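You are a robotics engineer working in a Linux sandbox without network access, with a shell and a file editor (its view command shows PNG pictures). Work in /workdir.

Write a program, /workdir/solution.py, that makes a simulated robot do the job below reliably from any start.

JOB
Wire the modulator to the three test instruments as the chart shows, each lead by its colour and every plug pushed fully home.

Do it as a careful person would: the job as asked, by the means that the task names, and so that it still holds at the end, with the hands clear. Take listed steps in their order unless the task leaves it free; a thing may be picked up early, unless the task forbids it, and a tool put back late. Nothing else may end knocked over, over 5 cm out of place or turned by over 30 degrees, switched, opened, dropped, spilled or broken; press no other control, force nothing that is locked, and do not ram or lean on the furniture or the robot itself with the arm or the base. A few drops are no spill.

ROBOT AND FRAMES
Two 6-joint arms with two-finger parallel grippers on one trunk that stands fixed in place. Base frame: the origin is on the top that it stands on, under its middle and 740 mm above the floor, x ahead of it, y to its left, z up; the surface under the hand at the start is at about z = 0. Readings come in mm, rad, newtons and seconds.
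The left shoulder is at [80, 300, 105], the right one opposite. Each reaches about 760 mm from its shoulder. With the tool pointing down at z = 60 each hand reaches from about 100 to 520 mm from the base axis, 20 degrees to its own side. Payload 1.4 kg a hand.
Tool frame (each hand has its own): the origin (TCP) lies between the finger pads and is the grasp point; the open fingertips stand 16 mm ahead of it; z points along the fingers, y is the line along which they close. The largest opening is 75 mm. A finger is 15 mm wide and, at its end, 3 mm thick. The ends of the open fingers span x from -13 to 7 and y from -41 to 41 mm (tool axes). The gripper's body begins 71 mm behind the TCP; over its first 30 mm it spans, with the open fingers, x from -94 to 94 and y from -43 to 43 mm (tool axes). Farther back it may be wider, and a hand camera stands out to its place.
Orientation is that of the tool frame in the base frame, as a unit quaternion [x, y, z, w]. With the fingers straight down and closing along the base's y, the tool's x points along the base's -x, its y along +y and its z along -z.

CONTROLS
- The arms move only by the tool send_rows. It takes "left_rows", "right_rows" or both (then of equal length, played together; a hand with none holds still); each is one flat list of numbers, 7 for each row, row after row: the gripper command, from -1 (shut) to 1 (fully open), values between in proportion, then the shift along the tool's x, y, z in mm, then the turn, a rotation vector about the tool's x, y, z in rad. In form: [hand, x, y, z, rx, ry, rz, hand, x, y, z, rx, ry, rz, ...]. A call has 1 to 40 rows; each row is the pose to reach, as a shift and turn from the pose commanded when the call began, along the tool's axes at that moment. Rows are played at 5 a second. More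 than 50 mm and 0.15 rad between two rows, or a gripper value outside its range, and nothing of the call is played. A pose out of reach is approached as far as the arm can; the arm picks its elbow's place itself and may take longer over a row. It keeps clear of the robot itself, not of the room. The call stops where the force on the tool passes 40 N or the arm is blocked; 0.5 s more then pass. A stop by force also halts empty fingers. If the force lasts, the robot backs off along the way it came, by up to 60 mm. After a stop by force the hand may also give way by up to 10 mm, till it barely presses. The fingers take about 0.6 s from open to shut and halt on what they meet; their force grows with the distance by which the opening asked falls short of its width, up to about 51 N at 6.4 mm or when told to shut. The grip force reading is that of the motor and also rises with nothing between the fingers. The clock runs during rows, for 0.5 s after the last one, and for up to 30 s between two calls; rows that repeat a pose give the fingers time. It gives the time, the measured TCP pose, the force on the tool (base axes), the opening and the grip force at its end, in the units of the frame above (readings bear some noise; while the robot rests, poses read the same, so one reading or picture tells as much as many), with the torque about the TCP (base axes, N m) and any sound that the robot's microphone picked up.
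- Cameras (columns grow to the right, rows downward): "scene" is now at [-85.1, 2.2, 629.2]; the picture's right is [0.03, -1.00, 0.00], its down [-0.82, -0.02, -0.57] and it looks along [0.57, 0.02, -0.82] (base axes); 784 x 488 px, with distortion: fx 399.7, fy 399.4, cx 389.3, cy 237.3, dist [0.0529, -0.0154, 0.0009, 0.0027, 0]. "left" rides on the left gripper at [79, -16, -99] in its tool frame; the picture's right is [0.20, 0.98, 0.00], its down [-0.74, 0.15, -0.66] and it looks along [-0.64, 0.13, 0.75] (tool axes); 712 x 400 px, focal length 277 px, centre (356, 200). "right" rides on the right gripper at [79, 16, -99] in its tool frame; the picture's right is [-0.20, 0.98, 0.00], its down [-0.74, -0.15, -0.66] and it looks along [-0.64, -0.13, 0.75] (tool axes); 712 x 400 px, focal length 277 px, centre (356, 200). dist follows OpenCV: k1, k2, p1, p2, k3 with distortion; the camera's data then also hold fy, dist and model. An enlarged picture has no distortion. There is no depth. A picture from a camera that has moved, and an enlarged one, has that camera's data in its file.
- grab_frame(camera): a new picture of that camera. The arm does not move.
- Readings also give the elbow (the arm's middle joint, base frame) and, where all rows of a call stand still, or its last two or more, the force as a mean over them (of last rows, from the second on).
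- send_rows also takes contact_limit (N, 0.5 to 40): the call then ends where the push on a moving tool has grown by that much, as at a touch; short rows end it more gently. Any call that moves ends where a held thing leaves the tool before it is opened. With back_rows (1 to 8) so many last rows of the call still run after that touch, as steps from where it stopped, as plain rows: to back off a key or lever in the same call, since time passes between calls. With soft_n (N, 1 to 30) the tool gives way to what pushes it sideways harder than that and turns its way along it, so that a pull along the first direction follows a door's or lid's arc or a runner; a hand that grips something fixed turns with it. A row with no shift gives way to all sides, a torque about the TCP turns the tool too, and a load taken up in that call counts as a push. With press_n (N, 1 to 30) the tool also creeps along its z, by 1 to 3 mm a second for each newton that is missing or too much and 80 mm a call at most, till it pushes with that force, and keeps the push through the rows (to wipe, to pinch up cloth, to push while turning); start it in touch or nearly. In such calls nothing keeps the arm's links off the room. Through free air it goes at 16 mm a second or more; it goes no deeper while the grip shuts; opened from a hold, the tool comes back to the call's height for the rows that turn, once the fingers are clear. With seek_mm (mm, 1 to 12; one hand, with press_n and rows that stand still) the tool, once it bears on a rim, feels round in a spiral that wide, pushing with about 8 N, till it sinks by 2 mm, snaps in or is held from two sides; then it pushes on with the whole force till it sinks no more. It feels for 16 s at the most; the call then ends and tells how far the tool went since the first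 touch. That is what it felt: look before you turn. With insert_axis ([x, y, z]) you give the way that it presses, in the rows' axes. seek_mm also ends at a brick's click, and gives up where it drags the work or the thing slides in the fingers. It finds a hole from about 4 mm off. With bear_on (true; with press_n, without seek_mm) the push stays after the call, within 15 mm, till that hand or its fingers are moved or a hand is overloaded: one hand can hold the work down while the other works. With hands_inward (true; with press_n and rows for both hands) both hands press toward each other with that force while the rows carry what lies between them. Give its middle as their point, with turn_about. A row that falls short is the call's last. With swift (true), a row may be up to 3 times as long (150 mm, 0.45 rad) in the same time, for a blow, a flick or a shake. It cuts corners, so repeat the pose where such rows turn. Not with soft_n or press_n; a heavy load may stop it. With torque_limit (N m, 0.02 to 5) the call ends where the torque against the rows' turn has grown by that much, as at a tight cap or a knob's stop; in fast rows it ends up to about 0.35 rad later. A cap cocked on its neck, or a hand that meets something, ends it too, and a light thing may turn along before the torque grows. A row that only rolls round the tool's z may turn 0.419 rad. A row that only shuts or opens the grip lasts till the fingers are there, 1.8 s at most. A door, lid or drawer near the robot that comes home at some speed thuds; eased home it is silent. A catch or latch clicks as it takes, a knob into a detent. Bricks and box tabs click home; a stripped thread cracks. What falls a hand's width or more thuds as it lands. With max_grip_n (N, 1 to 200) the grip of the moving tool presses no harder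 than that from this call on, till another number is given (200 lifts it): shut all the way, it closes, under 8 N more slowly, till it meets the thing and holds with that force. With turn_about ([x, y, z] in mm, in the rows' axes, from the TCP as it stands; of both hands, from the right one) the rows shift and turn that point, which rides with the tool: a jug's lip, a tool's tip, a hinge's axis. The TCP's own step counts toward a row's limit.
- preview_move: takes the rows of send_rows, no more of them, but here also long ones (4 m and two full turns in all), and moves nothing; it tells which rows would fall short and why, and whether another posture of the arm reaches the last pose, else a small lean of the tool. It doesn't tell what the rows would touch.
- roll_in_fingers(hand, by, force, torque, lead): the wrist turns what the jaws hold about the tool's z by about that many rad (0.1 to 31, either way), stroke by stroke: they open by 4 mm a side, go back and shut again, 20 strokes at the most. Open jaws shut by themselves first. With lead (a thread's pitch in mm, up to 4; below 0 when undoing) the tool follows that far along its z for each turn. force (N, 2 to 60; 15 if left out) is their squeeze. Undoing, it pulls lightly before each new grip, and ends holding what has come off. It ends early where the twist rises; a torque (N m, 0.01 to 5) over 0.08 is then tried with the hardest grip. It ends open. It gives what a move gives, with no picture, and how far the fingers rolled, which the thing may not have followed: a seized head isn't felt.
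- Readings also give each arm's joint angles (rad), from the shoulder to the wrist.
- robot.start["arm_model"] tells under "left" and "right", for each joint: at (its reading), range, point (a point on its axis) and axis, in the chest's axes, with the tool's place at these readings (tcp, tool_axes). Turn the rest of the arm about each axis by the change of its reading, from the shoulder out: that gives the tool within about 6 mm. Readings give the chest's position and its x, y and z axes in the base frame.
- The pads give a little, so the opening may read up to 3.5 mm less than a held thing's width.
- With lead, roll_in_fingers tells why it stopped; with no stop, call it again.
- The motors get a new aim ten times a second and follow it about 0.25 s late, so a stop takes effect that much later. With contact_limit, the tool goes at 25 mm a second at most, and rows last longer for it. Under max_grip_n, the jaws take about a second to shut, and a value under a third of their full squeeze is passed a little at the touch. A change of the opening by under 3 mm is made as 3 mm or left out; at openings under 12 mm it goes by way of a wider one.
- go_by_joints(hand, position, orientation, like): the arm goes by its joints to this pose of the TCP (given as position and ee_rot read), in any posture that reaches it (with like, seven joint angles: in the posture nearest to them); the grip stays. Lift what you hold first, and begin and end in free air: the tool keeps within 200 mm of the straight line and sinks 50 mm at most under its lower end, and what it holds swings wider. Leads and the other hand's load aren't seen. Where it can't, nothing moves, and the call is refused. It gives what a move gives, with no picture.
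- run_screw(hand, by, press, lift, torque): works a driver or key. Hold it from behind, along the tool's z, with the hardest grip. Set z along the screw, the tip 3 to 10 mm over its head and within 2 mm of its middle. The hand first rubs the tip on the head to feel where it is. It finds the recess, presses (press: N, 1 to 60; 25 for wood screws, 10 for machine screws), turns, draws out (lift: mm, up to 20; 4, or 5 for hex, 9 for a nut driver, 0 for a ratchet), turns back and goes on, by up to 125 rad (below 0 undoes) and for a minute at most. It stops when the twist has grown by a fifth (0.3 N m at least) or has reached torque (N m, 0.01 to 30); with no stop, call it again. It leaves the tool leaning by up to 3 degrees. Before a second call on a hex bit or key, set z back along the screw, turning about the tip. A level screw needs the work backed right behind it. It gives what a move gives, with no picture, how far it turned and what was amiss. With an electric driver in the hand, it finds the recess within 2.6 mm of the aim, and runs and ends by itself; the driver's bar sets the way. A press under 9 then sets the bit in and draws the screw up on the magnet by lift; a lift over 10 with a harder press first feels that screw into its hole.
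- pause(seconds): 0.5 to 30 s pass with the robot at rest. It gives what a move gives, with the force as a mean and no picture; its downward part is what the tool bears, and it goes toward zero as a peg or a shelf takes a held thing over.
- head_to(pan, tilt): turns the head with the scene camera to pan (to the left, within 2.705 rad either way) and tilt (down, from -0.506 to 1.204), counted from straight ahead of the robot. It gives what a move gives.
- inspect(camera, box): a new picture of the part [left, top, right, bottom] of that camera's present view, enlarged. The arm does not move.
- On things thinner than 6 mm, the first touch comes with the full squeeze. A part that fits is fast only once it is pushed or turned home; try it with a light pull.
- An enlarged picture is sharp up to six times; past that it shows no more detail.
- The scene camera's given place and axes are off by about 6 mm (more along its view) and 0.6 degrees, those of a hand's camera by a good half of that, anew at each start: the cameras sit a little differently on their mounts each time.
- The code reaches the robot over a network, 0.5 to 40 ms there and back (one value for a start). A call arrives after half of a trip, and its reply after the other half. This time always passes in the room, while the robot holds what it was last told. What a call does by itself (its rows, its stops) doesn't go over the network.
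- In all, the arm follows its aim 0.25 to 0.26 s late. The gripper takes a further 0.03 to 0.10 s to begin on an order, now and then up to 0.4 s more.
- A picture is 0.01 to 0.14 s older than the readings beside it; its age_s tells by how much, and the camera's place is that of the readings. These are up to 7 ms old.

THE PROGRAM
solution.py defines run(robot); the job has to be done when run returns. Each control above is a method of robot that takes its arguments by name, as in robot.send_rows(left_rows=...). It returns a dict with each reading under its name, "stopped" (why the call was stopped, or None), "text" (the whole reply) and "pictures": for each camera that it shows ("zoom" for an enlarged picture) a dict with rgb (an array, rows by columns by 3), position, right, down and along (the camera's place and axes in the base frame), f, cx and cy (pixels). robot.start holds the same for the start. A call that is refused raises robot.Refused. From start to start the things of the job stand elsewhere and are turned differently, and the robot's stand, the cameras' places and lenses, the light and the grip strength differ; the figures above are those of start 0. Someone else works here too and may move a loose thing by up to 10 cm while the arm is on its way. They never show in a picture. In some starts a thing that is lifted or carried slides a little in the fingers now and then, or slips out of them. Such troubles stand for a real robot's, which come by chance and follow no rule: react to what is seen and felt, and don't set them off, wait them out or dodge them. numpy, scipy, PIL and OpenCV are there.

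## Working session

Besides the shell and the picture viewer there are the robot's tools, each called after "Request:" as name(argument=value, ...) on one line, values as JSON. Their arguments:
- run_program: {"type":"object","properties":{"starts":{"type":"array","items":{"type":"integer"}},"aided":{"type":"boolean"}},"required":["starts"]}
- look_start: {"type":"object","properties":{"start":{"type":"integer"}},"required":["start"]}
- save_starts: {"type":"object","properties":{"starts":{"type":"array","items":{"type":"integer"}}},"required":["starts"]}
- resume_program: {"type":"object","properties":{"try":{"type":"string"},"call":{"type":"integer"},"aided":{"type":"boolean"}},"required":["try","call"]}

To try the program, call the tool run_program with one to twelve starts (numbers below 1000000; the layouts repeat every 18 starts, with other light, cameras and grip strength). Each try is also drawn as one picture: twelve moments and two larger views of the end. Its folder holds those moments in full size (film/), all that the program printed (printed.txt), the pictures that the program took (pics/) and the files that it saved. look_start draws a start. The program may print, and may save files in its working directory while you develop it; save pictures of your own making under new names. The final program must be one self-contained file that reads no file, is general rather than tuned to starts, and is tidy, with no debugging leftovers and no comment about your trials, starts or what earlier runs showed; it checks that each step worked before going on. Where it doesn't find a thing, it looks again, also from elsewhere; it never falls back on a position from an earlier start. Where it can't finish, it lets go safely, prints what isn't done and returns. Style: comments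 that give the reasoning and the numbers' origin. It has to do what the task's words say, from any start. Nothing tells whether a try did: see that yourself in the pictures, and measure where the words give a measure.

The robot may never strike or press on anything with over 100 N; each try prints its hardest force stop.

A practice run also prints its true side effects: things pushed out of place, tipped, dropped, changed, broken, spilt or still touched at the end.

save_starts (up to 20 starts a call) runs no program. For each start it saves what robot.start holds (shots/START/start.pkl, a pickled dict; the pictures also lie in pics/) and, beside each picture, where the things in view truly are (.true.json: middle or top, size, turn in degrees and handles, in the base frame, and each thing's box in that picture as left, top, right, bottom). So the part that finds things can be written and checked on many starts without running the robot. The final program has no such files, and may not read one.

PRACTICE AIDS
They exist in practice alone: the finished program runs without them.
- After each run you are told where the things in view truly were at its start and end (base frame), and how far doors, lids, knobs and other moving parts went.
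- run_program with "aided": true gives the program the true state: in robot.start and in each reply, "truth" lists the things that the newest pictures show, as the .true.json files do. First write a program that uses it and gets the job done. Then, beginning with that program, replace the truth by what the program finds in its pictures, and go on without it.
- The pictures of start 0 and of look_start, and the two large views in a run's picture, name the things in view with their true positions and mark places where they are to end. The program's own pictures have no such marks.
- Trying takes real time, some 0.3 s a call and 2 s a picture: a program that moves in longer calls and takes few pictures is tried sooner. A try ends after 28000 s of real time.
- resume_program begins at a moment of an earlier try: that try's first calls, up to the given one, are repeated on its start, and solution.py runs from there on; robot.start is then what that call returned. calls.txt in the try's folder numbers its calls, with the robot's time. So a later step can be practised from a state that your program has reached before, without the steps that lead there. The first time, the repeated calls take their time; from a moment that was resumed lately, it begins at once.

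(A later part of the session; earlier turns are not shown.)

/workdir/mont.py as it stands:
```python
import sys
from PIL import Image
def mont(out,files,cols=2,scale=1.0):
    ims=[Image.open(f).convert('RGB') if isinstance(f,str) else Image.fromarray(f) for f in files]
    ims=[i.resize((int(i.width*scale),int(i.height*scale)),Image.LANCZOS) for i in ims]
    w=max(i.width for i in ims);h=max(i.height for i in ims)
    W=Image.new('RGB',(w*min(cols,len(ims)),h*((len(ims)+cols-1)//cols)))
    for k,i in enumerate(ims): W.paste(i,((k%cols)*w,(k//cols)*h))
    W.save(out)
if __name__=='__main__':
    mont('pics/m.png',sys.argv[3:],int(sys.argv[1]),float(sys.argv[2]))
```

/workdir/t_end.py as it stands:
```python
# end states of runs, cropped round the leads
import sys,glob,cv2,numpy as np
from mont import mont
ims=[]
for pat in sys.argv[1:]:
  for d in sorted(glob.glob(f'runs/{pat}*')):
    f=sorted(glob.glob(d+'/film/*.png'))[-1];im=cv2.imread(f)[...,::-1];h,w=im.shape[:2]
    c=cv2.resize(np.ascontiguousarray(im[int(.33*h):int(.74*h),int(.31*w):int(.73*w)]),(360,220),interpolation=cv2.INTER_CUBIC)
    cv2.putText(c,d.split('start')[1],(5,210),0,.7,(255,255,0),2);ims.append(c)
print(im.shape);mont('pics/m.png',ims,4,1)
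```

View /workdir/pics/m.png

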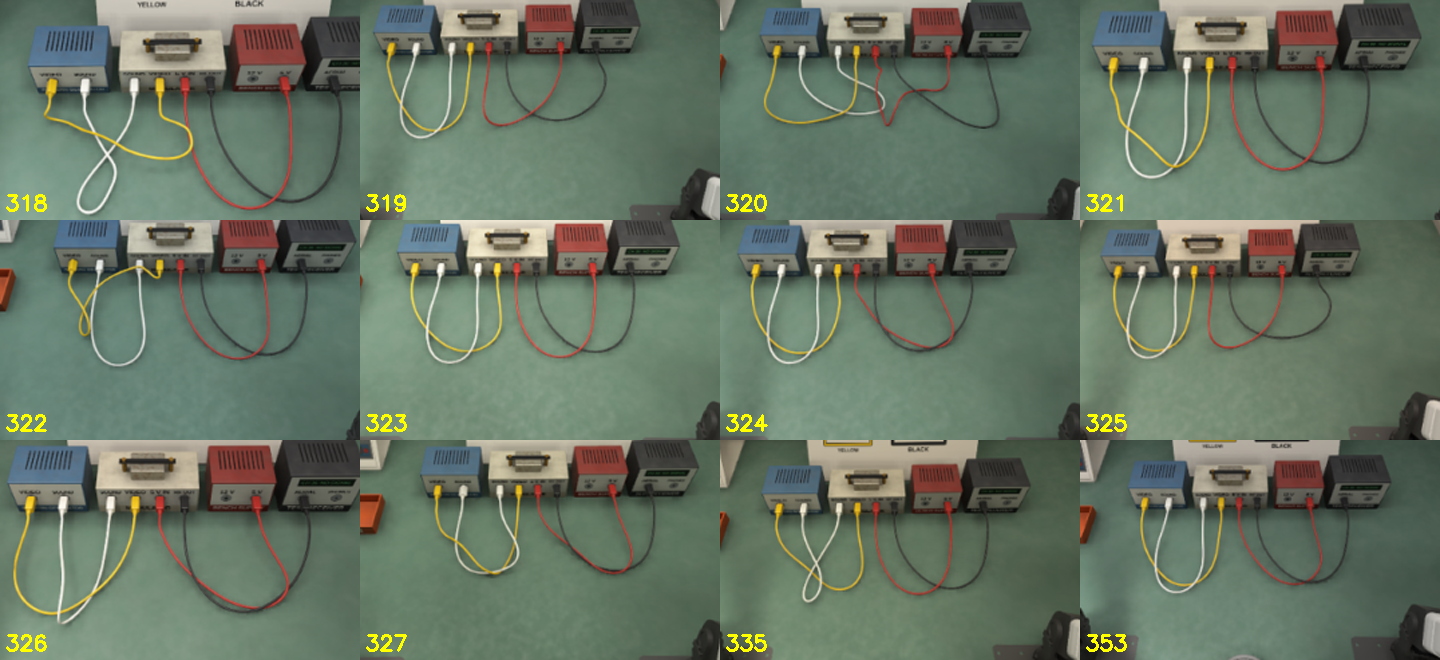

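Request:
run_program(starts=[328,329,330,331,332,333,334,336,337,338,340,346])

```text
start 328: the program ran to its end; ended at 530 s after 525 calls; force stops 0; side effects: none; picture: runs/043_start328/film.png
truly, at the start (base frame, mm): yellow lead middle [341.0, 17.0, 3.0]; yellow plug middle [362.0, 251.0, 7.0], turned -21.0 degrees; yellow plug middle [355.0, -217.0, 7.0], turned -161.0 degrees; white lead middle [131.0, 73.0, 3.0]; white plug middle [182.0, 303.0, 7.0], turned -28.0 degrees; white plug middle [118.0, -161.0, 7.0], turned -168.0 degrees; red lead middle [336.0, -119.0, 5.0]; red plug middle [383.0, 109.0, 8.0], turned -107.0 degrees; red plug middle [346.0, -351.0, 7.0], turned -127.0 degrees; black lead middle [238.0, 11.0, 3.0]; black plug middle [286.0, 238.0, 7.0], turned -27.0 degrees; black plug middle [225.0, -222.0, 7.0], turned -168.0 degrees; reject tray middle [345.0, 415.0, 14.0], turned -90.0 degrees; red thumb nut middle [278.0, 542.0, 110.0], turned -90.0 degrees; spacer sleeve middle [278.0, 542.0, 85.0], turned -90.0 degrees; slotted guard middle [278.0, 600.0, 95.0], turned -90.0 degrees
truly, at the end (base frame, mm): yellow lead middle [268.0, 134.0, 18.0]; yellow plug middle [388.0, 232.0, 40.0], turned -90.0 degrees; yellow plug middle [388.0, 53.0, 40.0], turned -90.0 degrees; white lead middle [263.0, 140.0, 20.0]; white plug middle [388.0, 176.0, 40.0], turned -90.0 degrees; white plug middle [388.0, 95.0, 40.0], turned -90.0 degrees; red lead middle [270.0, -82.0, 18.0]; red plug middle [386.0, 11.0, 40.0], turned -85.0 degrees; red plug middle [386.0, -153.0, 40.0], turned 106.0 degrees; black lead middle [270.0, -133.0, 20.0]; black plug middle [386.0, -31.0, 40.0], turned -90.0 degrees; black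 plug middle [386.0, -234.0, 40.0], turned -90.0 degrees; red thumb nut middle [278.0, 542.0, 110.0], turned -90.0 degrees; spacer sleeve middle [278.0, 542.0, 85.0], turned -90.0 degrees; new capacitor middle [230.0, 450.0, 29.0], turned -90.0 degrees; slotted guard middle [278.0, 600.0, 95.0], turned -90.0 degrees
The yellow lead is in.
The white lead is in.
The red lead is in.
The black lead is in.

start 329: the program ran to its end; ended at 813 s after 772 calls; force stops 4, the hardest at 66 N; side effects: none; picture: runs/043_start329/film.png
truly, at the start (base frame, mm): yellow lead middle [286.0, 85.0, 4.0]; yellow plug middle [258.0, 319.0, 7.0], turned -2.0 degrees; yellow plug middle [368.0, -131.0, 7.0], turned -139.0 degrees; white lead middle [159.0, 15.0, 3.0]; white plug middle [190.0, 248.0, 7.0], turned -23.0 degrees; white plug middle [167.0, -220.0, 7.0], turned -163.0 degrees; red lead middle [310.0, 0.0, 3.0]; red plug middle [298.0, 232.0, 7.0], turned -10.0 degrees; red plug middle [357.0, -224.0, 7.0], turned -147.0 degrees; black lead middle [220.0, -17.0, 3.0]; black plug middle [238.0, 215.0, 7.0], turned -20.0 degrees; black plug middle [238.0, -248.0, 7.0], turned -160.0 degrees; reject tray middle [345.0, 415.0, 14.0], turned -90.0 degrees; red thumb nut middle [278.0, 542.0, 110.0], turned -90.0 degrees; spacer sleeve middle [278.0, 542.0, 85.0], turned -90.0 degrees; charger middle [310.0, 600.0, 56.0], turned -90.0 degrees
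truly, at the end (base frame, mm): yellow lead middle [346.0, 176.0, 36.0]; yellow plug middle [388.0, 232.0, 40.0], turned 91.0 degrees; yellow plug middle [388.0, 53.0, 40.0], turned -90.0 degrees; white lead middle [263.0, 138.0, 20.0]; white plug middle [388.0, 176.0, 40.0], turned -91.0 degrees; white plug middle [388.0, 95.0, 40.0], turned -90.0 degrees; red lead middle [268.0, -84.0, 19.0]; red plug middle [386.0, 11.0, 40.0], turned -90.0 degrees; red plug middle [386.0, -153.0, 40.0], turned -90.0 degrees; black lead middle [270.0, -133.0, 21.0]; black plug middle [386.0, -31.0, 40.0], turned -90.0 degrees; black plug middle [386.0, -234.0, 41.0], turned -90.0 degrees; red thumb nut middle [278.0, 542.0, 110.0], turned -90.0 degrees; spacer sleeve middle [278.0, 542.0, 85.0], turned -90.0 degrees; new capacitor middle [230.0, 450.0, 29.0], turned -90.0 degrees; slotted guard middle [278.0, 600.0, 95.0], turned -90.0 degrees
The white plug: the fingers did not close on it alone
The black plug: stopped in row 3 (right hand): the force on the tool passed its limit at 66 N (the readings are from after the stop); the commanded pose is now the measured one
The black plug: stopped in row 2 (right hand): the force on the tool passed its limit at 61 N (the readings are from after the stop); the commanded pose is now the measured one
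The yellow lead is in.
The white lead is in.
The red lead is in.
The black lead is in.

start 330: the program ran to its end; ended at 483 s after 482 calls; force stops 0; side effects: none; picture: runs/043_start330/film.png
truly, at the start (base frame, mm): yellow lead middle [308.0, 100.0, 3.0]; yellow plug middle [316.0, 334.0, 7.0], turned -19.0 degrees; yellow plug middle [336.0, -135.0, 7.0], turned -164.0 degrees; white lead middle [147.0, 107.0, 3.0]; white plug middle [213.0, 333.0, 7.0], turned -31.0 degrees; white plug middle [119.0, -126.0, 7.0], turned -172.0 degrees; red lead middle [287.0, -2.0, 3.0]; red plug middle [281.0, 225.0, 7.0], turned -26.0 degrees; red plug middle [356.0, -225.0, 7.0], turned -152.0 degrees; black lead middle [225.0, -50.0, 3.0]; black plug middle [207.0, 182.0, 7.0], turned -11.0 degrees; black plug middle [279.0, -276.0, 7.0], turned -151.0 degrees; reject tray middle [345.0, 465.0, 14.0], turned -90.0 degrees; new capacitor middle [230.0, 500.0, 29.0], turned -90.0 degrees; capacitor holder middle [230.0, 500.0, 6.0], turned -90.0 degrees; red thumb nut middle [278.0, 592.0, 110.0], turned -90.0 degrees
truly, at the end (base frame, mm): yellow lead middle [268.0, 185.0, 18.0]; yellow plug middle [388.0, 282.0, 40.0], turned -90.0 degrees; yellow plug middle [388.0, 103.0, 40.0], turned -90.0 degrees; white lead middle [263.0, 190.0, 19.0]; white plug middle [388.0, 226.0, 40.0], turned -90.0 degrees; white plug middle [388.0, 145.0, 40.0], turned -90.0 degrees; red lead middle [274.0, -48.0, 20.0]; red plug middle [386.0, 61.0, 40.0], turned -90.0 degrees; red plug middle [386.0, -103.0, 40.0], turned -90.0 degrees; black lead middle [270.0, -86.0, 19.0]; black plug middle [386.0, 19.0, 40.0], turned -90.0 degrees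; black plug middle [386.0, -184.0, 40.0], turned -90.0 degrees; red thumb nut middle [278.0, 592.0, 110.0], turned -90.0 degrees; new capacitor middle [230.0, 500.0, 29.0], turned -90.0 degrees; spacer sleeve middle [278.0, 592.0, 85.0], turned -90.0 degrees; reject tray middle [345.0, 465.0, 14.0], turned -90.0 degrees
The yellow lead is in.
The white lead is in.
The red lead is in.
The black lead is in.

start 331: the program ran to its end; ended at 571 s after 598 calls; force stops 0; side effects: none; picture: runs/043_start331/film.png
truly, at the start (base frame, mm): yellow lead middle [303.0, -104.0, 3.0]; yellow plug middle [343.0, 128.0, 7.0], turned -25.0 degrees; yellow plug middle [301.0, -339.0, 7.0], turned -165.0 degrees; white lead middle [160.0, -91.0, 4.0]; white plug middle [160.0, 143.0, 7.0], turned -18.0 degrees; white plug middle [195.0, -322.0, 7.0], turned -154.0 degrees; red lead middle [315.0, 74.0, 3.0]; red plug middle [360.0, 302.0, 7.0], turned -26.0 degrees; red plug middle [307.0, -159.0, 7.0], turned -166.0 degrees; black lead middle [168.0, 59.0, 3.0]; black plug middle [231.0, 280.0, 7.0], turned -29.0 degrees; black plug middle [136.0, -161.0, 7.0], turned -158.0 degrees; reject tray middle [345.0, 415.0, 14.0], turned -90.0 degrees; spacer sleeve middle [278.0, 542.0, 85.0], turned -90.0 degrees; charger middle [310.0, 600.0, 56.0], turned -90.0 degrees; slotted guard middle [278.0, 600.0, 95.0], turned -90.0 degrees
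truly, at the end (base frame, mm): yellow lead middle [276.0, 169.0, 26.0]; yellow plug middle [388.0, 53.0, 40.0], turned -90.0 degrees; yellow plug middle [388.0, 232.0, 40.0], turned -90.0 degrees; white lead middle [267.0, 127.0, 16.0]; white plug middle [388.0, 176.0, 40.0], turned -90.0 degrees; white plug middle [388.0, 95.0, 40.0], turned -90.0 degrees; red lead middle [267.0, -75.0, 18.0]; red plug middle [386.0, 11.0, 40.0], turned -90.0 degrees; red plug middle [386.0, -153.0, 40.0], turned -90.0 degrees; black lead middle [270.0, -134.0, 20.0]; black plug middle [386.0, -31.0, 40.0], turned -90.0 degrees; black plug middle [386.0, -234.0, 40.0], turned -90.0 degrees; red thumb nut middle [278.0, 542.0, 110.0], turned -90.0 degrees; spacer sleeve middle [278.0, 542.0, 85.0], turned -90.0 degrees; new capacitor middle [230.0, 450.0, 29.0], turned -90.0 degrees; slotted guard middle [278.0, 600.0, 95.0], turned -90.0 degrees
The yellow lead is in.
The white lead is in.
The red lead is in.
The black lead is in.

start 332: the program ran to its end; ended at 605 s after 563 calls; force stops 0; side effects: none; picture: runs/043_start332/film.png
truly, at the start (base frame, mm): yellow lead middle [247.0, -13.0, 4.0]; yellow plug middle [271.0, 210.0, 7.0], turned -37.0 degrees; yellow plug middle [272.0, -248.0, 7.0], turned -170.0 degrees; white lead middle [153.0, -8.0, 3.0]; white plug middle [182.0, 225.0, 7.0], turned -22.0 degrees; white plug middle [162.0, -243.0, 7.0], turned -163.0 degrees; red lead middle [282.0, 51.0, 4.0]; red plug middle [253.0, 280.0, 7.0], turned -12.0 degrees; red plug middle [344.0, -173.0, 7.0], turned -150.0 degrees; black lead middle [257.0, -16.0, 3.0]; black plug middle [324.0, 207.0, 7.0], turned -31.0 degrees;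 black plug middle [222.0, -246.0, 7.0], turned -173.0 degrees; reject tray middle [345.0, 415.0, 14.0], turned -90.0 degrees; red thumb nut middle [278.0, 542.0, 110.0], turned -90.0 degrees; slotted guard middle [278.0, 600.0, 95.0], turned -90.0 degrees; charger middle [310.0, 600.0, 56.0], turned -90.0 degrees
truly, at the end (base frame, mm): yellow lead middle [268.0, 135.0, 24.0]; yellow plug middle [388.0, 53.0, 40.0], turned -90.0 degrees; yellow plug middle [388.0, 232.0, 40.0], turned -90.0 degrees; white lead middle [263.0, 140.0, 18.0]; white plug middle [388.0, 176.0, 40.0], turned -90.0 degrees; white plug middle [388.0, 95.0, 40.0], turned -90.0 degrees; red lead middle [267.0, -72.0, 19.0]; red plug middle [386.0, 11.0, 40.0], turned -90.0 degrees; red plug middle [386.0, -153.0, 40.0], turned -90.0 degrees; black lead middle [271.0, -146.0, 21.0]; black plug middle [386.0, -31.0, 40.0], turned -90.0 degrees; black plug middle [386.0, -234.0, 40.0], turned -90.0 degrees; red thumb nut middle [278.0, 542.0, 110.0], turned -90.0 degrees; spacer sleeve middle [278.0, 542.0, 85.0], turned -90.0 degrees; new capacitor middle [230.0, 450.0, 29.0], turned -90.0 degrees; slotted guard middle [278.0, 600.0, 95.0], turned -90.0 degrees
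The yellow lead is in.
The white lead is in.
The red lead is in.
The black lead is in.

start 333: the program ran to its end; ended at 1310 s after 1156 calls; force stops 1, the hardest at 40 N; side effects: none; picture: runs/043_start333/film.png
truly, at the start (base frame, mm): yellow lead middle [261.0, -61.0, 3.0]; yellow plug middle [304.0, 167.0, 7.0], turned -32.0 degrees; yellow plug middle [281.0, -295.0, 7.0], turned -160.0 degrees; white lead middle [99.0, 85.0, 4.0]; white plug middle [154.0, 313.0, 7.0], turned -26.0 degrees; white plug middle [95.0, -146.0, 7.0], turned -158.0 degrees; red lead middle [254.0, 65.0, 4.0]; red plug middle [294.0, 293.0, 7.0], turned -22.0 degrees; red plug middle [242.0, -162.0, 7.0], turned -159.0 degrees; black lead middle [117.0, -3.0, 3.0]; black plug middle [-19.0, 138.0, 10.0], turned -77.0 degrees; black plug middle [174.0, -225.0, 8.0], turned -72.0 degrees; reject tray middle [295.0, 465.0, 14.0], turned -90.0 degrees; wiring chart middle [550.0, -52.0, 133.0], turned -89.0 degrees; new capacitor middle [180.0, 500.0, 29.0], turned -90.0 degrees; capacitor holder middle [180.0, 500.0, 6.0], turned -90.0 degrees
truly, at the end (base frame, mm): yellow lead middle [221.0, 208.0, 24.0]; yellow plug middle [338.0, 103.0, 40.0], turned -90.0 degrees; yellow plug middle [338.0, 282.0, 40.0], turned -90.0 degrees; white lead middle [216.0, 188.0, 18.0]; white plug middle [338.0, 226.0, 40.0], turned 90.0 degrees; white plug middle [338.0, 145.0, 40.0], turned -27.0 degrees; red lead middle [218.0, -32.0, 19.0]; red plug middle [336.0, 61.0, 40.0], turned -90.0 degrees; red plug middle [336.0, -103.0, 40.0], turned -89.0 degrees; black lead middle [219.0, -81.0, 21.0]; black plug middle [336.0, 19.0, 40.0], turned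 -90.0 degrees; black plug middle [336.0, -184.0, 40.0], turned 78.0 degrees; red thumb nut middle [228.0, 592.0, 110.0], turned -90.0 degrees; spacer sleeve middle [228.0, 592.0, 85.0], turned -90.0 degrees; reject tray middle [295.0, 465.0, 14.0], turned -90.0 degrees; new capacitor middle [180.0, 500.0, 29.0], turned -90.0 degrees
The black plug: the plug does not go in
The black plug: the plug does not go in
The yellow lead is in.
The white lead is in.
The red lead is in.
The black lead is in.

start 334: the program ran to its end; ended at 580 s after 620 calls; force stops 0; side effects: none; picture: runs/043_start334/film.png
truly, at the start (base frame, mm): yellow lead middle [213.0, 94.0, 3.0]; yellow plug middle [269.0, 322.0, 7.0], turned -29.0 degrees; yellow plug middle [194.0, -140.0, 7.0], turned -169.0 degrees; white lead middle [118.0, 14.0, 3.0]; white plug middle [132.0, 249.0, 7.0], turned -19.0 degrees; white plug middle [142.0, -219.0, 7.0], turned -159.0 degrees; red lead middle [230.0, -46.0, 3.0]; red plug middle [257.0, 186.0, 7.0], turned -22.0 degrees; red plug middle [239.0, -278.0, 7.0], turned -162.0 degrees; black lead middle [166.0, 9.0, 3.0]; black plug middle [176.0, 241.0, 7.0], turned -18.0 degrees; black plug middle [193.0, -222.0, 7.0], turned -158.0 degrees; reject tray middle [295.0, 465.0, 14.0], turned -90.0 degrees; wiring chart middle [558.0, 39.0, 133.0], turned -90.0 degrees; new capacitor middle [180.0, 500.0, 29.0], turned -90.0 degrees; capacitor holder middle [180.0, 500.0, 6.0], turned -90.0 degrees
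truly, at the end (base frame, mm): yellow lead middle [225.0, 178.0, 15.0]; yellow plug middle [338.0, 282.0, 40.0], turned -90.0 degrees; yellow plug middle [338.0, 103.0, 40.0], turned -90.0 degrees; white lead middle [245.0, 126.0, 27.0]; white plug middle [338.0, 226.0, 40.0], turned 90.0 degrees; white plug middle [338.0, 145.0, 40.0], turned 90.0 degrees; red lead middle [231.0, -57.0, 20.0]; red plug middle [336.0, 61.0, 40.0], turned -90.0 degrees; red plug middle [336.0, -103.0, 40.0], turned -90.0 degrees; black lead middle [222.0, -86.0, 22.0]; black plug middle [336.0, 19.0, 40.0], turned -115.0 degrees; black plug middle [336.0, -184.0, 40.0], turned -71.0 degrees; red thumb nut middle [228.0, 592.0, 110.0], turned -90.0 degrees; spacer sleeve middle [228.0, 592.0, 85.0], turned -90.0 degrees; reject tray middle [295.0, 465.0, 14.0], turned -90.0 degrees; new capacitor middle [180.0, 500.0, 29.0], turned -90.0 degrees
The yellow lead is in.
The white lead is in.
The red lead is in.
The black lead is in.

start 336: the program ran to its end; ended at 639 s after 642 calls; force stops 0; side effects: none; picture: runs/043_start336/film.png
truly, at the start (base frame, mm): yellow lead middle [263.0, -165.0, 3.0]; yellow plug middle [301.0, 67.0, 7.0], turned -25.0 degrees; yellow plug middle [262.0, -400.0, 7.0], turned -165.0 degrees; white lead middle [142.0, -189.0, 3.0]; white plug middle [112.0, 44.0, 7.0], turned -8.0 degrees; red lead middle [208.0, -2.0, 3.0]; red plug middle [178.0, 229.0, 7.0], turned -7.0 degrees; red plug middle [285.0, -221.0, 7.0], turned -142.0 degrees; black lead middle [133.0, -36.0, 3.0]; black plug middle [126.0, 196.0, 7.0], turned -14.0 degrees; black plug middle [177.0, -264.0, 7.0], turned -154.0 degrees; reject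 tray middle [295.0, 365.0, 14.0], turned -90.0 degrees; wiring chart middle [545.0, -94.0, 133.0], turned -90.0 degrees; red thumb nut middle [228.0, 492.0, 110.0], turned -90.0 degrees; spacer sleeve middle [228.0, 492.0, 85.0], turned -90.0 degrees; charger leaflet middle [534.0, 550.0, 133.0], turned -90.0 degrees
truly, at the end (base frame, mm): yellow lead middle [220.0, 106.0, 25.0]; yellow plug middle [338.0, 3.0, 40.0], turned -90.0 degrees; yellow plug middle [338.0, 182.0, 40.0], turned -90.0 degrees; white lead middle [222.0, 52.0, 16.0]; white plug middle [338.0, 126.0, 40.0], turned -90.0 degrees; white plug middle [338.0, 45.0, 40.0], turned -90.0 degrees; red lead middle [217.0, -124.0, 18.0]; red plug middle [336.0, -39.0, 40.0], turned -90.0 degrees; red plug middle [336.0, -203.0, 40.0], turned -90.0 degrees; black lead middle [220.0, -184.0, 18.0]; black plug middle [336.0, -81.0, 40.0], turned -90.0 degrees; black plug middle [336.0, -284.0, 40.0], turned -90.0 degrees; red thumb nut middle [228.0, 492.0, 110.0], turned -90.0 degrees; spacer sleeve middle [228.0, 492.0, 85.0], turned -90.0 degrees; slotted guard middle [228.0, 550.0, 95.0], turned -90.0 degrees; new capacitor middle [180.0, 400.0, 29.0], turned -90.0 degrees
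The yellow lead is in.
The white lead is in.
The red lead is in.
The black lead is in.

start 337: the program ran to its end; ended at 843 s after 864 calls; force stops 1, the hardest at 40 N; side effects: none; picture: runs/043_start337/film.png
truly, at the start (base frame, mm): yellow lead middle [364.0, 96.0, 3.0]; yellow plug middle [363.0, 331.0, 7.0], turned -15.0 degrees; yellow plug middle [403.0, -136.0, 7.0], turned -155.0 degrees; white lead middle [198.0, 28.0, 3.0]; white plug middle [223.0, 262.0, 7.0], turned -21.0 degrees; white plug middle [211.0, -207.0, 7.0], turned -162.0 degrees; red lead middle [338.0, 21.0, 3.0]; red plug middle [362.0, 252.0, 7.0], turned -22.0 degrees; red plug middle [351.0, -212.0, 7.0], turned -162.0 degrees; black lead middle [247.0, 124.0, 3.0]; black plug middle [278.0, 355.0, 7.0], turned -23.0 degrees; black plug middle [252.0, -108.0, 7.0], turned -163.0 degrees; reject tray middle [395.0, 465.0, 14.0], turned -90.0 degrees; capacitor holder middle [280.0, 500.0, 6.0], turned -90.0 degrees; red thumb nut middle [328.0, 592.0, 110.0], turned -90.0 degrees; spacer sleeve middle [328.0, 592.0, 85.0], turned -90.0 degrees
truly, at the end (base frame, mm): yellow lead middle [319.0, 181.0, 18.0]; yellow plug middle [438.0, 282.0, 40.0], turned -90.0 degrees; yellow plug middle [438.0, 103.0, 40.0], turned -90.0 degrees; white lead middle [313.0, 189.0, 19.0]; white plug middle [438.0, 226.0, 40.0], turned -90.0 degrees; white plug middle [438.0, 145.0, 40.0], turned -90.0 degrees; red lead middle [331.0, 12.0, 26.0]; red plug middle [436.0, -103.0, 40.0], turned -90.0 degrees; red plug middle [436.0, 61.0, 40.0], turned -90.0 degrees; black lead middle [321.0, -84.0, 19.0]; black plug middle [436.0, 19.0, 40.0], turned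 -90.0 degrees; black plug middle [436.0, -184.0, 40.0], turned -90.0 degrees; red thumb nut middle [328.0, 592.0, 110.0], turned -90.0 degrees; new capacitor middle [280.0, 500.0, 29.0], turned -90.0 degrees; spacer sleeve middle [328.0, 592.0, 85.0], turned -90.0 degrees; capacitor holder middle [280.0, 500.0, 6.0], turned -90.0 degrees
The black plug: the plug does not go in
The yellow lead is in.
The white lead is in.
The red lead is in.
The black lead is in.

start 338: the program ran to its end; ended at 570 s after 573 calls; force stops 0; side effects: none; picture: runs/043_start338/film.png
truly, at the start (base frame, mm): yellow lead middle [380.0, -104.0, 4.0]; yellow plug middle [432.0, 125.0, 7.0], turned -28.0 degrees; yellow plug middle [382.0, -337.0, 7.0], turned -164.0 degrees; white lead middle [345.0, 29.0, 3.0]; white plug middle [353.0, 264.0, 7.0], turned -17.0 degrees; white plug middle [376.0, -204.0, 7.0], turned -157.0 degrees; red lead middle [394.0, -41.0, 3.0]; red plug middle [407.0, 191.0, 7.0], turned -20.0 degrees; red plug middle [417.0, -273.0, 7.0], turned -159.0 degrees; black lead middle [216.0, 67.0, 3.0]; black plug middle [211.0, 300.0, 7.0], turned -14.0 degrees; black plug middle [257.0, -161.0, 7.0], turned -155.0 degrees; reject tray middle [395.0, 415.0, 14.0], turned -90.0 degrees; capacitor holder middle [280.0, 450.0, 6.0], turned -90.0 degrees; slotted guard middle [328.0, 600.0, 95.0], turned -90.0 degrees; regulator board middle [328.0, 600.0, 79.0], turned -90.0 degrees
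truly, at the end (base frame, mm): yellow lead middle [318.0, 135.0, 19.0]; yellow plug middle [438.0, 232.0, 40.0], turned -90.0 degrees; yellow plug middle [438.0, 53.0, 40.0], turned -90.0 degrees; white lead middle [314.0, 129.0, 18.0]; white plug middle [438.0, 176.0, 40.0], turned -90.0 degrees; white plug middle [438.0, 95.0, 40.0], turned -90.0 degrees; red lead middle [317.0, -73.0, 17.0]; red plug middle [436.0, 11.0, 40.0], turned -90.0 degrees; red plug middle [436.0, -153.0, 40.0], turned -90.0 degrees; black lead middle [321.0, -140.0, 22.0]; black plug middle [436.0, -234.0, 40.0], turned -90.0 degrees; black plug middle [436.0, -31.0, 40.0], turned -90.0 degrees; spacer sleeve middle [328.0, 542.0, 85.0], turned -90.0 degrees; new capacitor middle [280.0, 450.0, 29.0], turned -90.0 degrees; slotted guard middle [328.0, 600.0, 95.0], turned -90.0 degrees; capacitor holder middle [280.0, 450.0, 6.0], turned -90.0 degrees
The yellow lead is in.
The white lead is in.
The red lead is in.
The black lead is in.

start 340: the program ran to its end; ended at 700 s after 717 calls; force stops 0; side effects: none; picture: runs/043_start340/film.png
truly, at the start (base frame, mm): yellow lead middle [271.0, 6.0, 4.0]; yellow plug middle [238.0, 236.0, 8.0], turned -100.0 degrees; yellow plug middle [265.0, -220.0, 8.0], turned -111.0 degrees; white lead middle [235.0, 1.0, 4.0]; white plug middle [310.0, 223.0, 7.0], turned -32.0 degrees; white plug middle [189.0, -229.0, 7.0], turned -176.0 degrees; red lead middle [330.0, -138.0, 3.0]; red plug middle [388.0, 87.0, 7.0], turned -30.0 degrees; red plug middle [308.0, -370.0, 7.0], turned -171.0 degrees; black lead middle [236.0, -77.0, 3.0]; black plug middle [249.0, 145.0, 7.0], turned -35.0 degrees;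 black plug middle [261.0, -306.0, 7.0], turned -159.0 degrees; reject tray middle [395.0, 365.0, 14.0], turned -90.0 degrees; new capacitor middle [280.0, 400.0, 29.0], turned -90.0 degrees; capacitor holder middle [280.0, 400.0, 6.0], turned -90.0 degrees; spacer sleeve middle [328.0, 492.0, 85.0], turned -90.0 degrees
truly, at the end (base frame, mm): yellow lead middle [329.0, 70.0, 20.0]; yellow plug middle [438.0, 182.0, 40.0], turned -107.0 degrees; yellow plug middle [438.0, 3.0, 40.0], turned -83.0 degrees; white lead middle [400.0, 46.0, 29.0]; white plug middle [438.0, 126.0, 40.0], turned -90.0 degrees; white plug middle [438.0, 45.0, 40.0], turned -91.0 degrees; red lead middle [321.0, -145.0, 19.0]; red plug middle [436.0, -39.0, 40.0], turned -89.0 degrees; red plug middle [436.0, -203.0, 40.0], turned -90.0 degrees; black lead middle [325.0, -174.0, 22.0]; black plug middle [436.0, -81.0, 40.0], turned 90.0 degrees; black plug middle [436.0, -284.0, 40.0], turned -19.0 degrees; red thumb nut middle [328.0, 492.0, 110.0], turned -90.0 degrees; spacer sleeve middle [328.0, 492.0, 85.0], turned -90.0 degrees; slotted guard middle [328.0, 550.0, 95.0], turned -90.0 degrees; new capacitor middle [280.0, 400.0, 29.0], turned -90.0 degrees
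The red plug: the fingers did not close on it alone
The black plug: the plug sits badly in the fingers
The yellow lead is in.
The white lead is in.
The red lead is in.
The black lead is in.

start 346: the program ran to its end; ended at 540 s after 526 calls; force stops 0; side effects: none; picture: runs/043_start346/film.png
truly, at the start (base frame, mm): yellow lead middle [341.0, 17.0, 3.0]; yellow plug middle [362.0, 251.0, 7.0], turned -21.0 degrees; yellow plug middle [355.0, -217.0, 7.0], turned -161.0 degrees; white lead middle [131.0, 73.0, 3.0]; white plug middle [182.0, 303.0, 7.0], turned -28.0 degrees; white plug middle [118.0, -161.0, 7.0], turned -168.0 degrees; red lead middle [336.0, -119.0, 5.0]; red plug middle [383.0, 109.0, 8.0], turned -107.0 degrees; red plug middle [346.0, -351.0, 7.0], turned -127.0 degrees; black lead middle [238.0, 11.0, 3.0]; black plug middle [286.0, 238.0, 7.0], turned -27.0 degrees; black plug middle [225.0, -222.0, 7.0], turned -168.0 degrees; reject tray middle [345.0, 415.0, 14.0], turned -90.0 degrees; red thumb nut middle [278.0, 542.0, 110.0], turned -90.0 degrees; spacer sleeve middle [278.0, 542.0, 85.0], turned -90.0 degrees; slotted guard middle [278.0, 600.0, 95.0], turned -90.0 degrees
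truly, at the end (base frame, mm): yellow lead middle [268.0, 134.0, 18.0]; yellow plug middle [388.0, 232.0, 40.0], turned -90.0 degrees; yellow plug middle [388.0, 53.0, 40.0], turned -90.0 degrees; white lead middle [263.0, 140.0, 19.0]; white plug middle [388.0, 176.0, 40.0], turned -90.0 degrees; white plug middle [388.0, 95.0, 40.0], turned -90.0 degrees; red lead middle [269.0, -78.0, 18.0]; red plug middle [386.0, 11.0, 40.0], turned -86.0 degrees; red plug middle [386.0, -153.0, 40.0], turned -29.0 degrees; black lead middle [270.0, -133.0, 20.0]; black plug middle [386.0, -31.0, 40.0], turned -90.0 degrees; black plug middle [386.0, -234.0, 40.0], turned -90.0 degrees; red thumb nut middle [278.0, 542.0, 110.0], turned -90.0 degrees; spacer sleeve middle [278.0, 542.0, 85.0], turned -90.0 degrees; new capacitor middle [230.0, 450.0, 29.0], turned -90.0 degrees; slotted guard middle [278.0, 600.0, 95.0], turned -90.0 degrees
The yellow lead is in.
The white lead is in.
The red lead is in.
The black lead is in.
```

```bash
cd /workdir && python t_end.py 043 && ls runs/043_start329 && grep -n -i "stop\|limit" runs/043_start329/calls.txt | cut -c1-260 | head -30; head -3 runs/043_start329/calls.txt | cut -c1-300
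```

```text
(400, 640, 3)
calls.txt
film
film.png
pics
printed.txt
solution.py
1 3.0 s send_rows
2 6.0 s send_rows
3 7.1 s head_to
```

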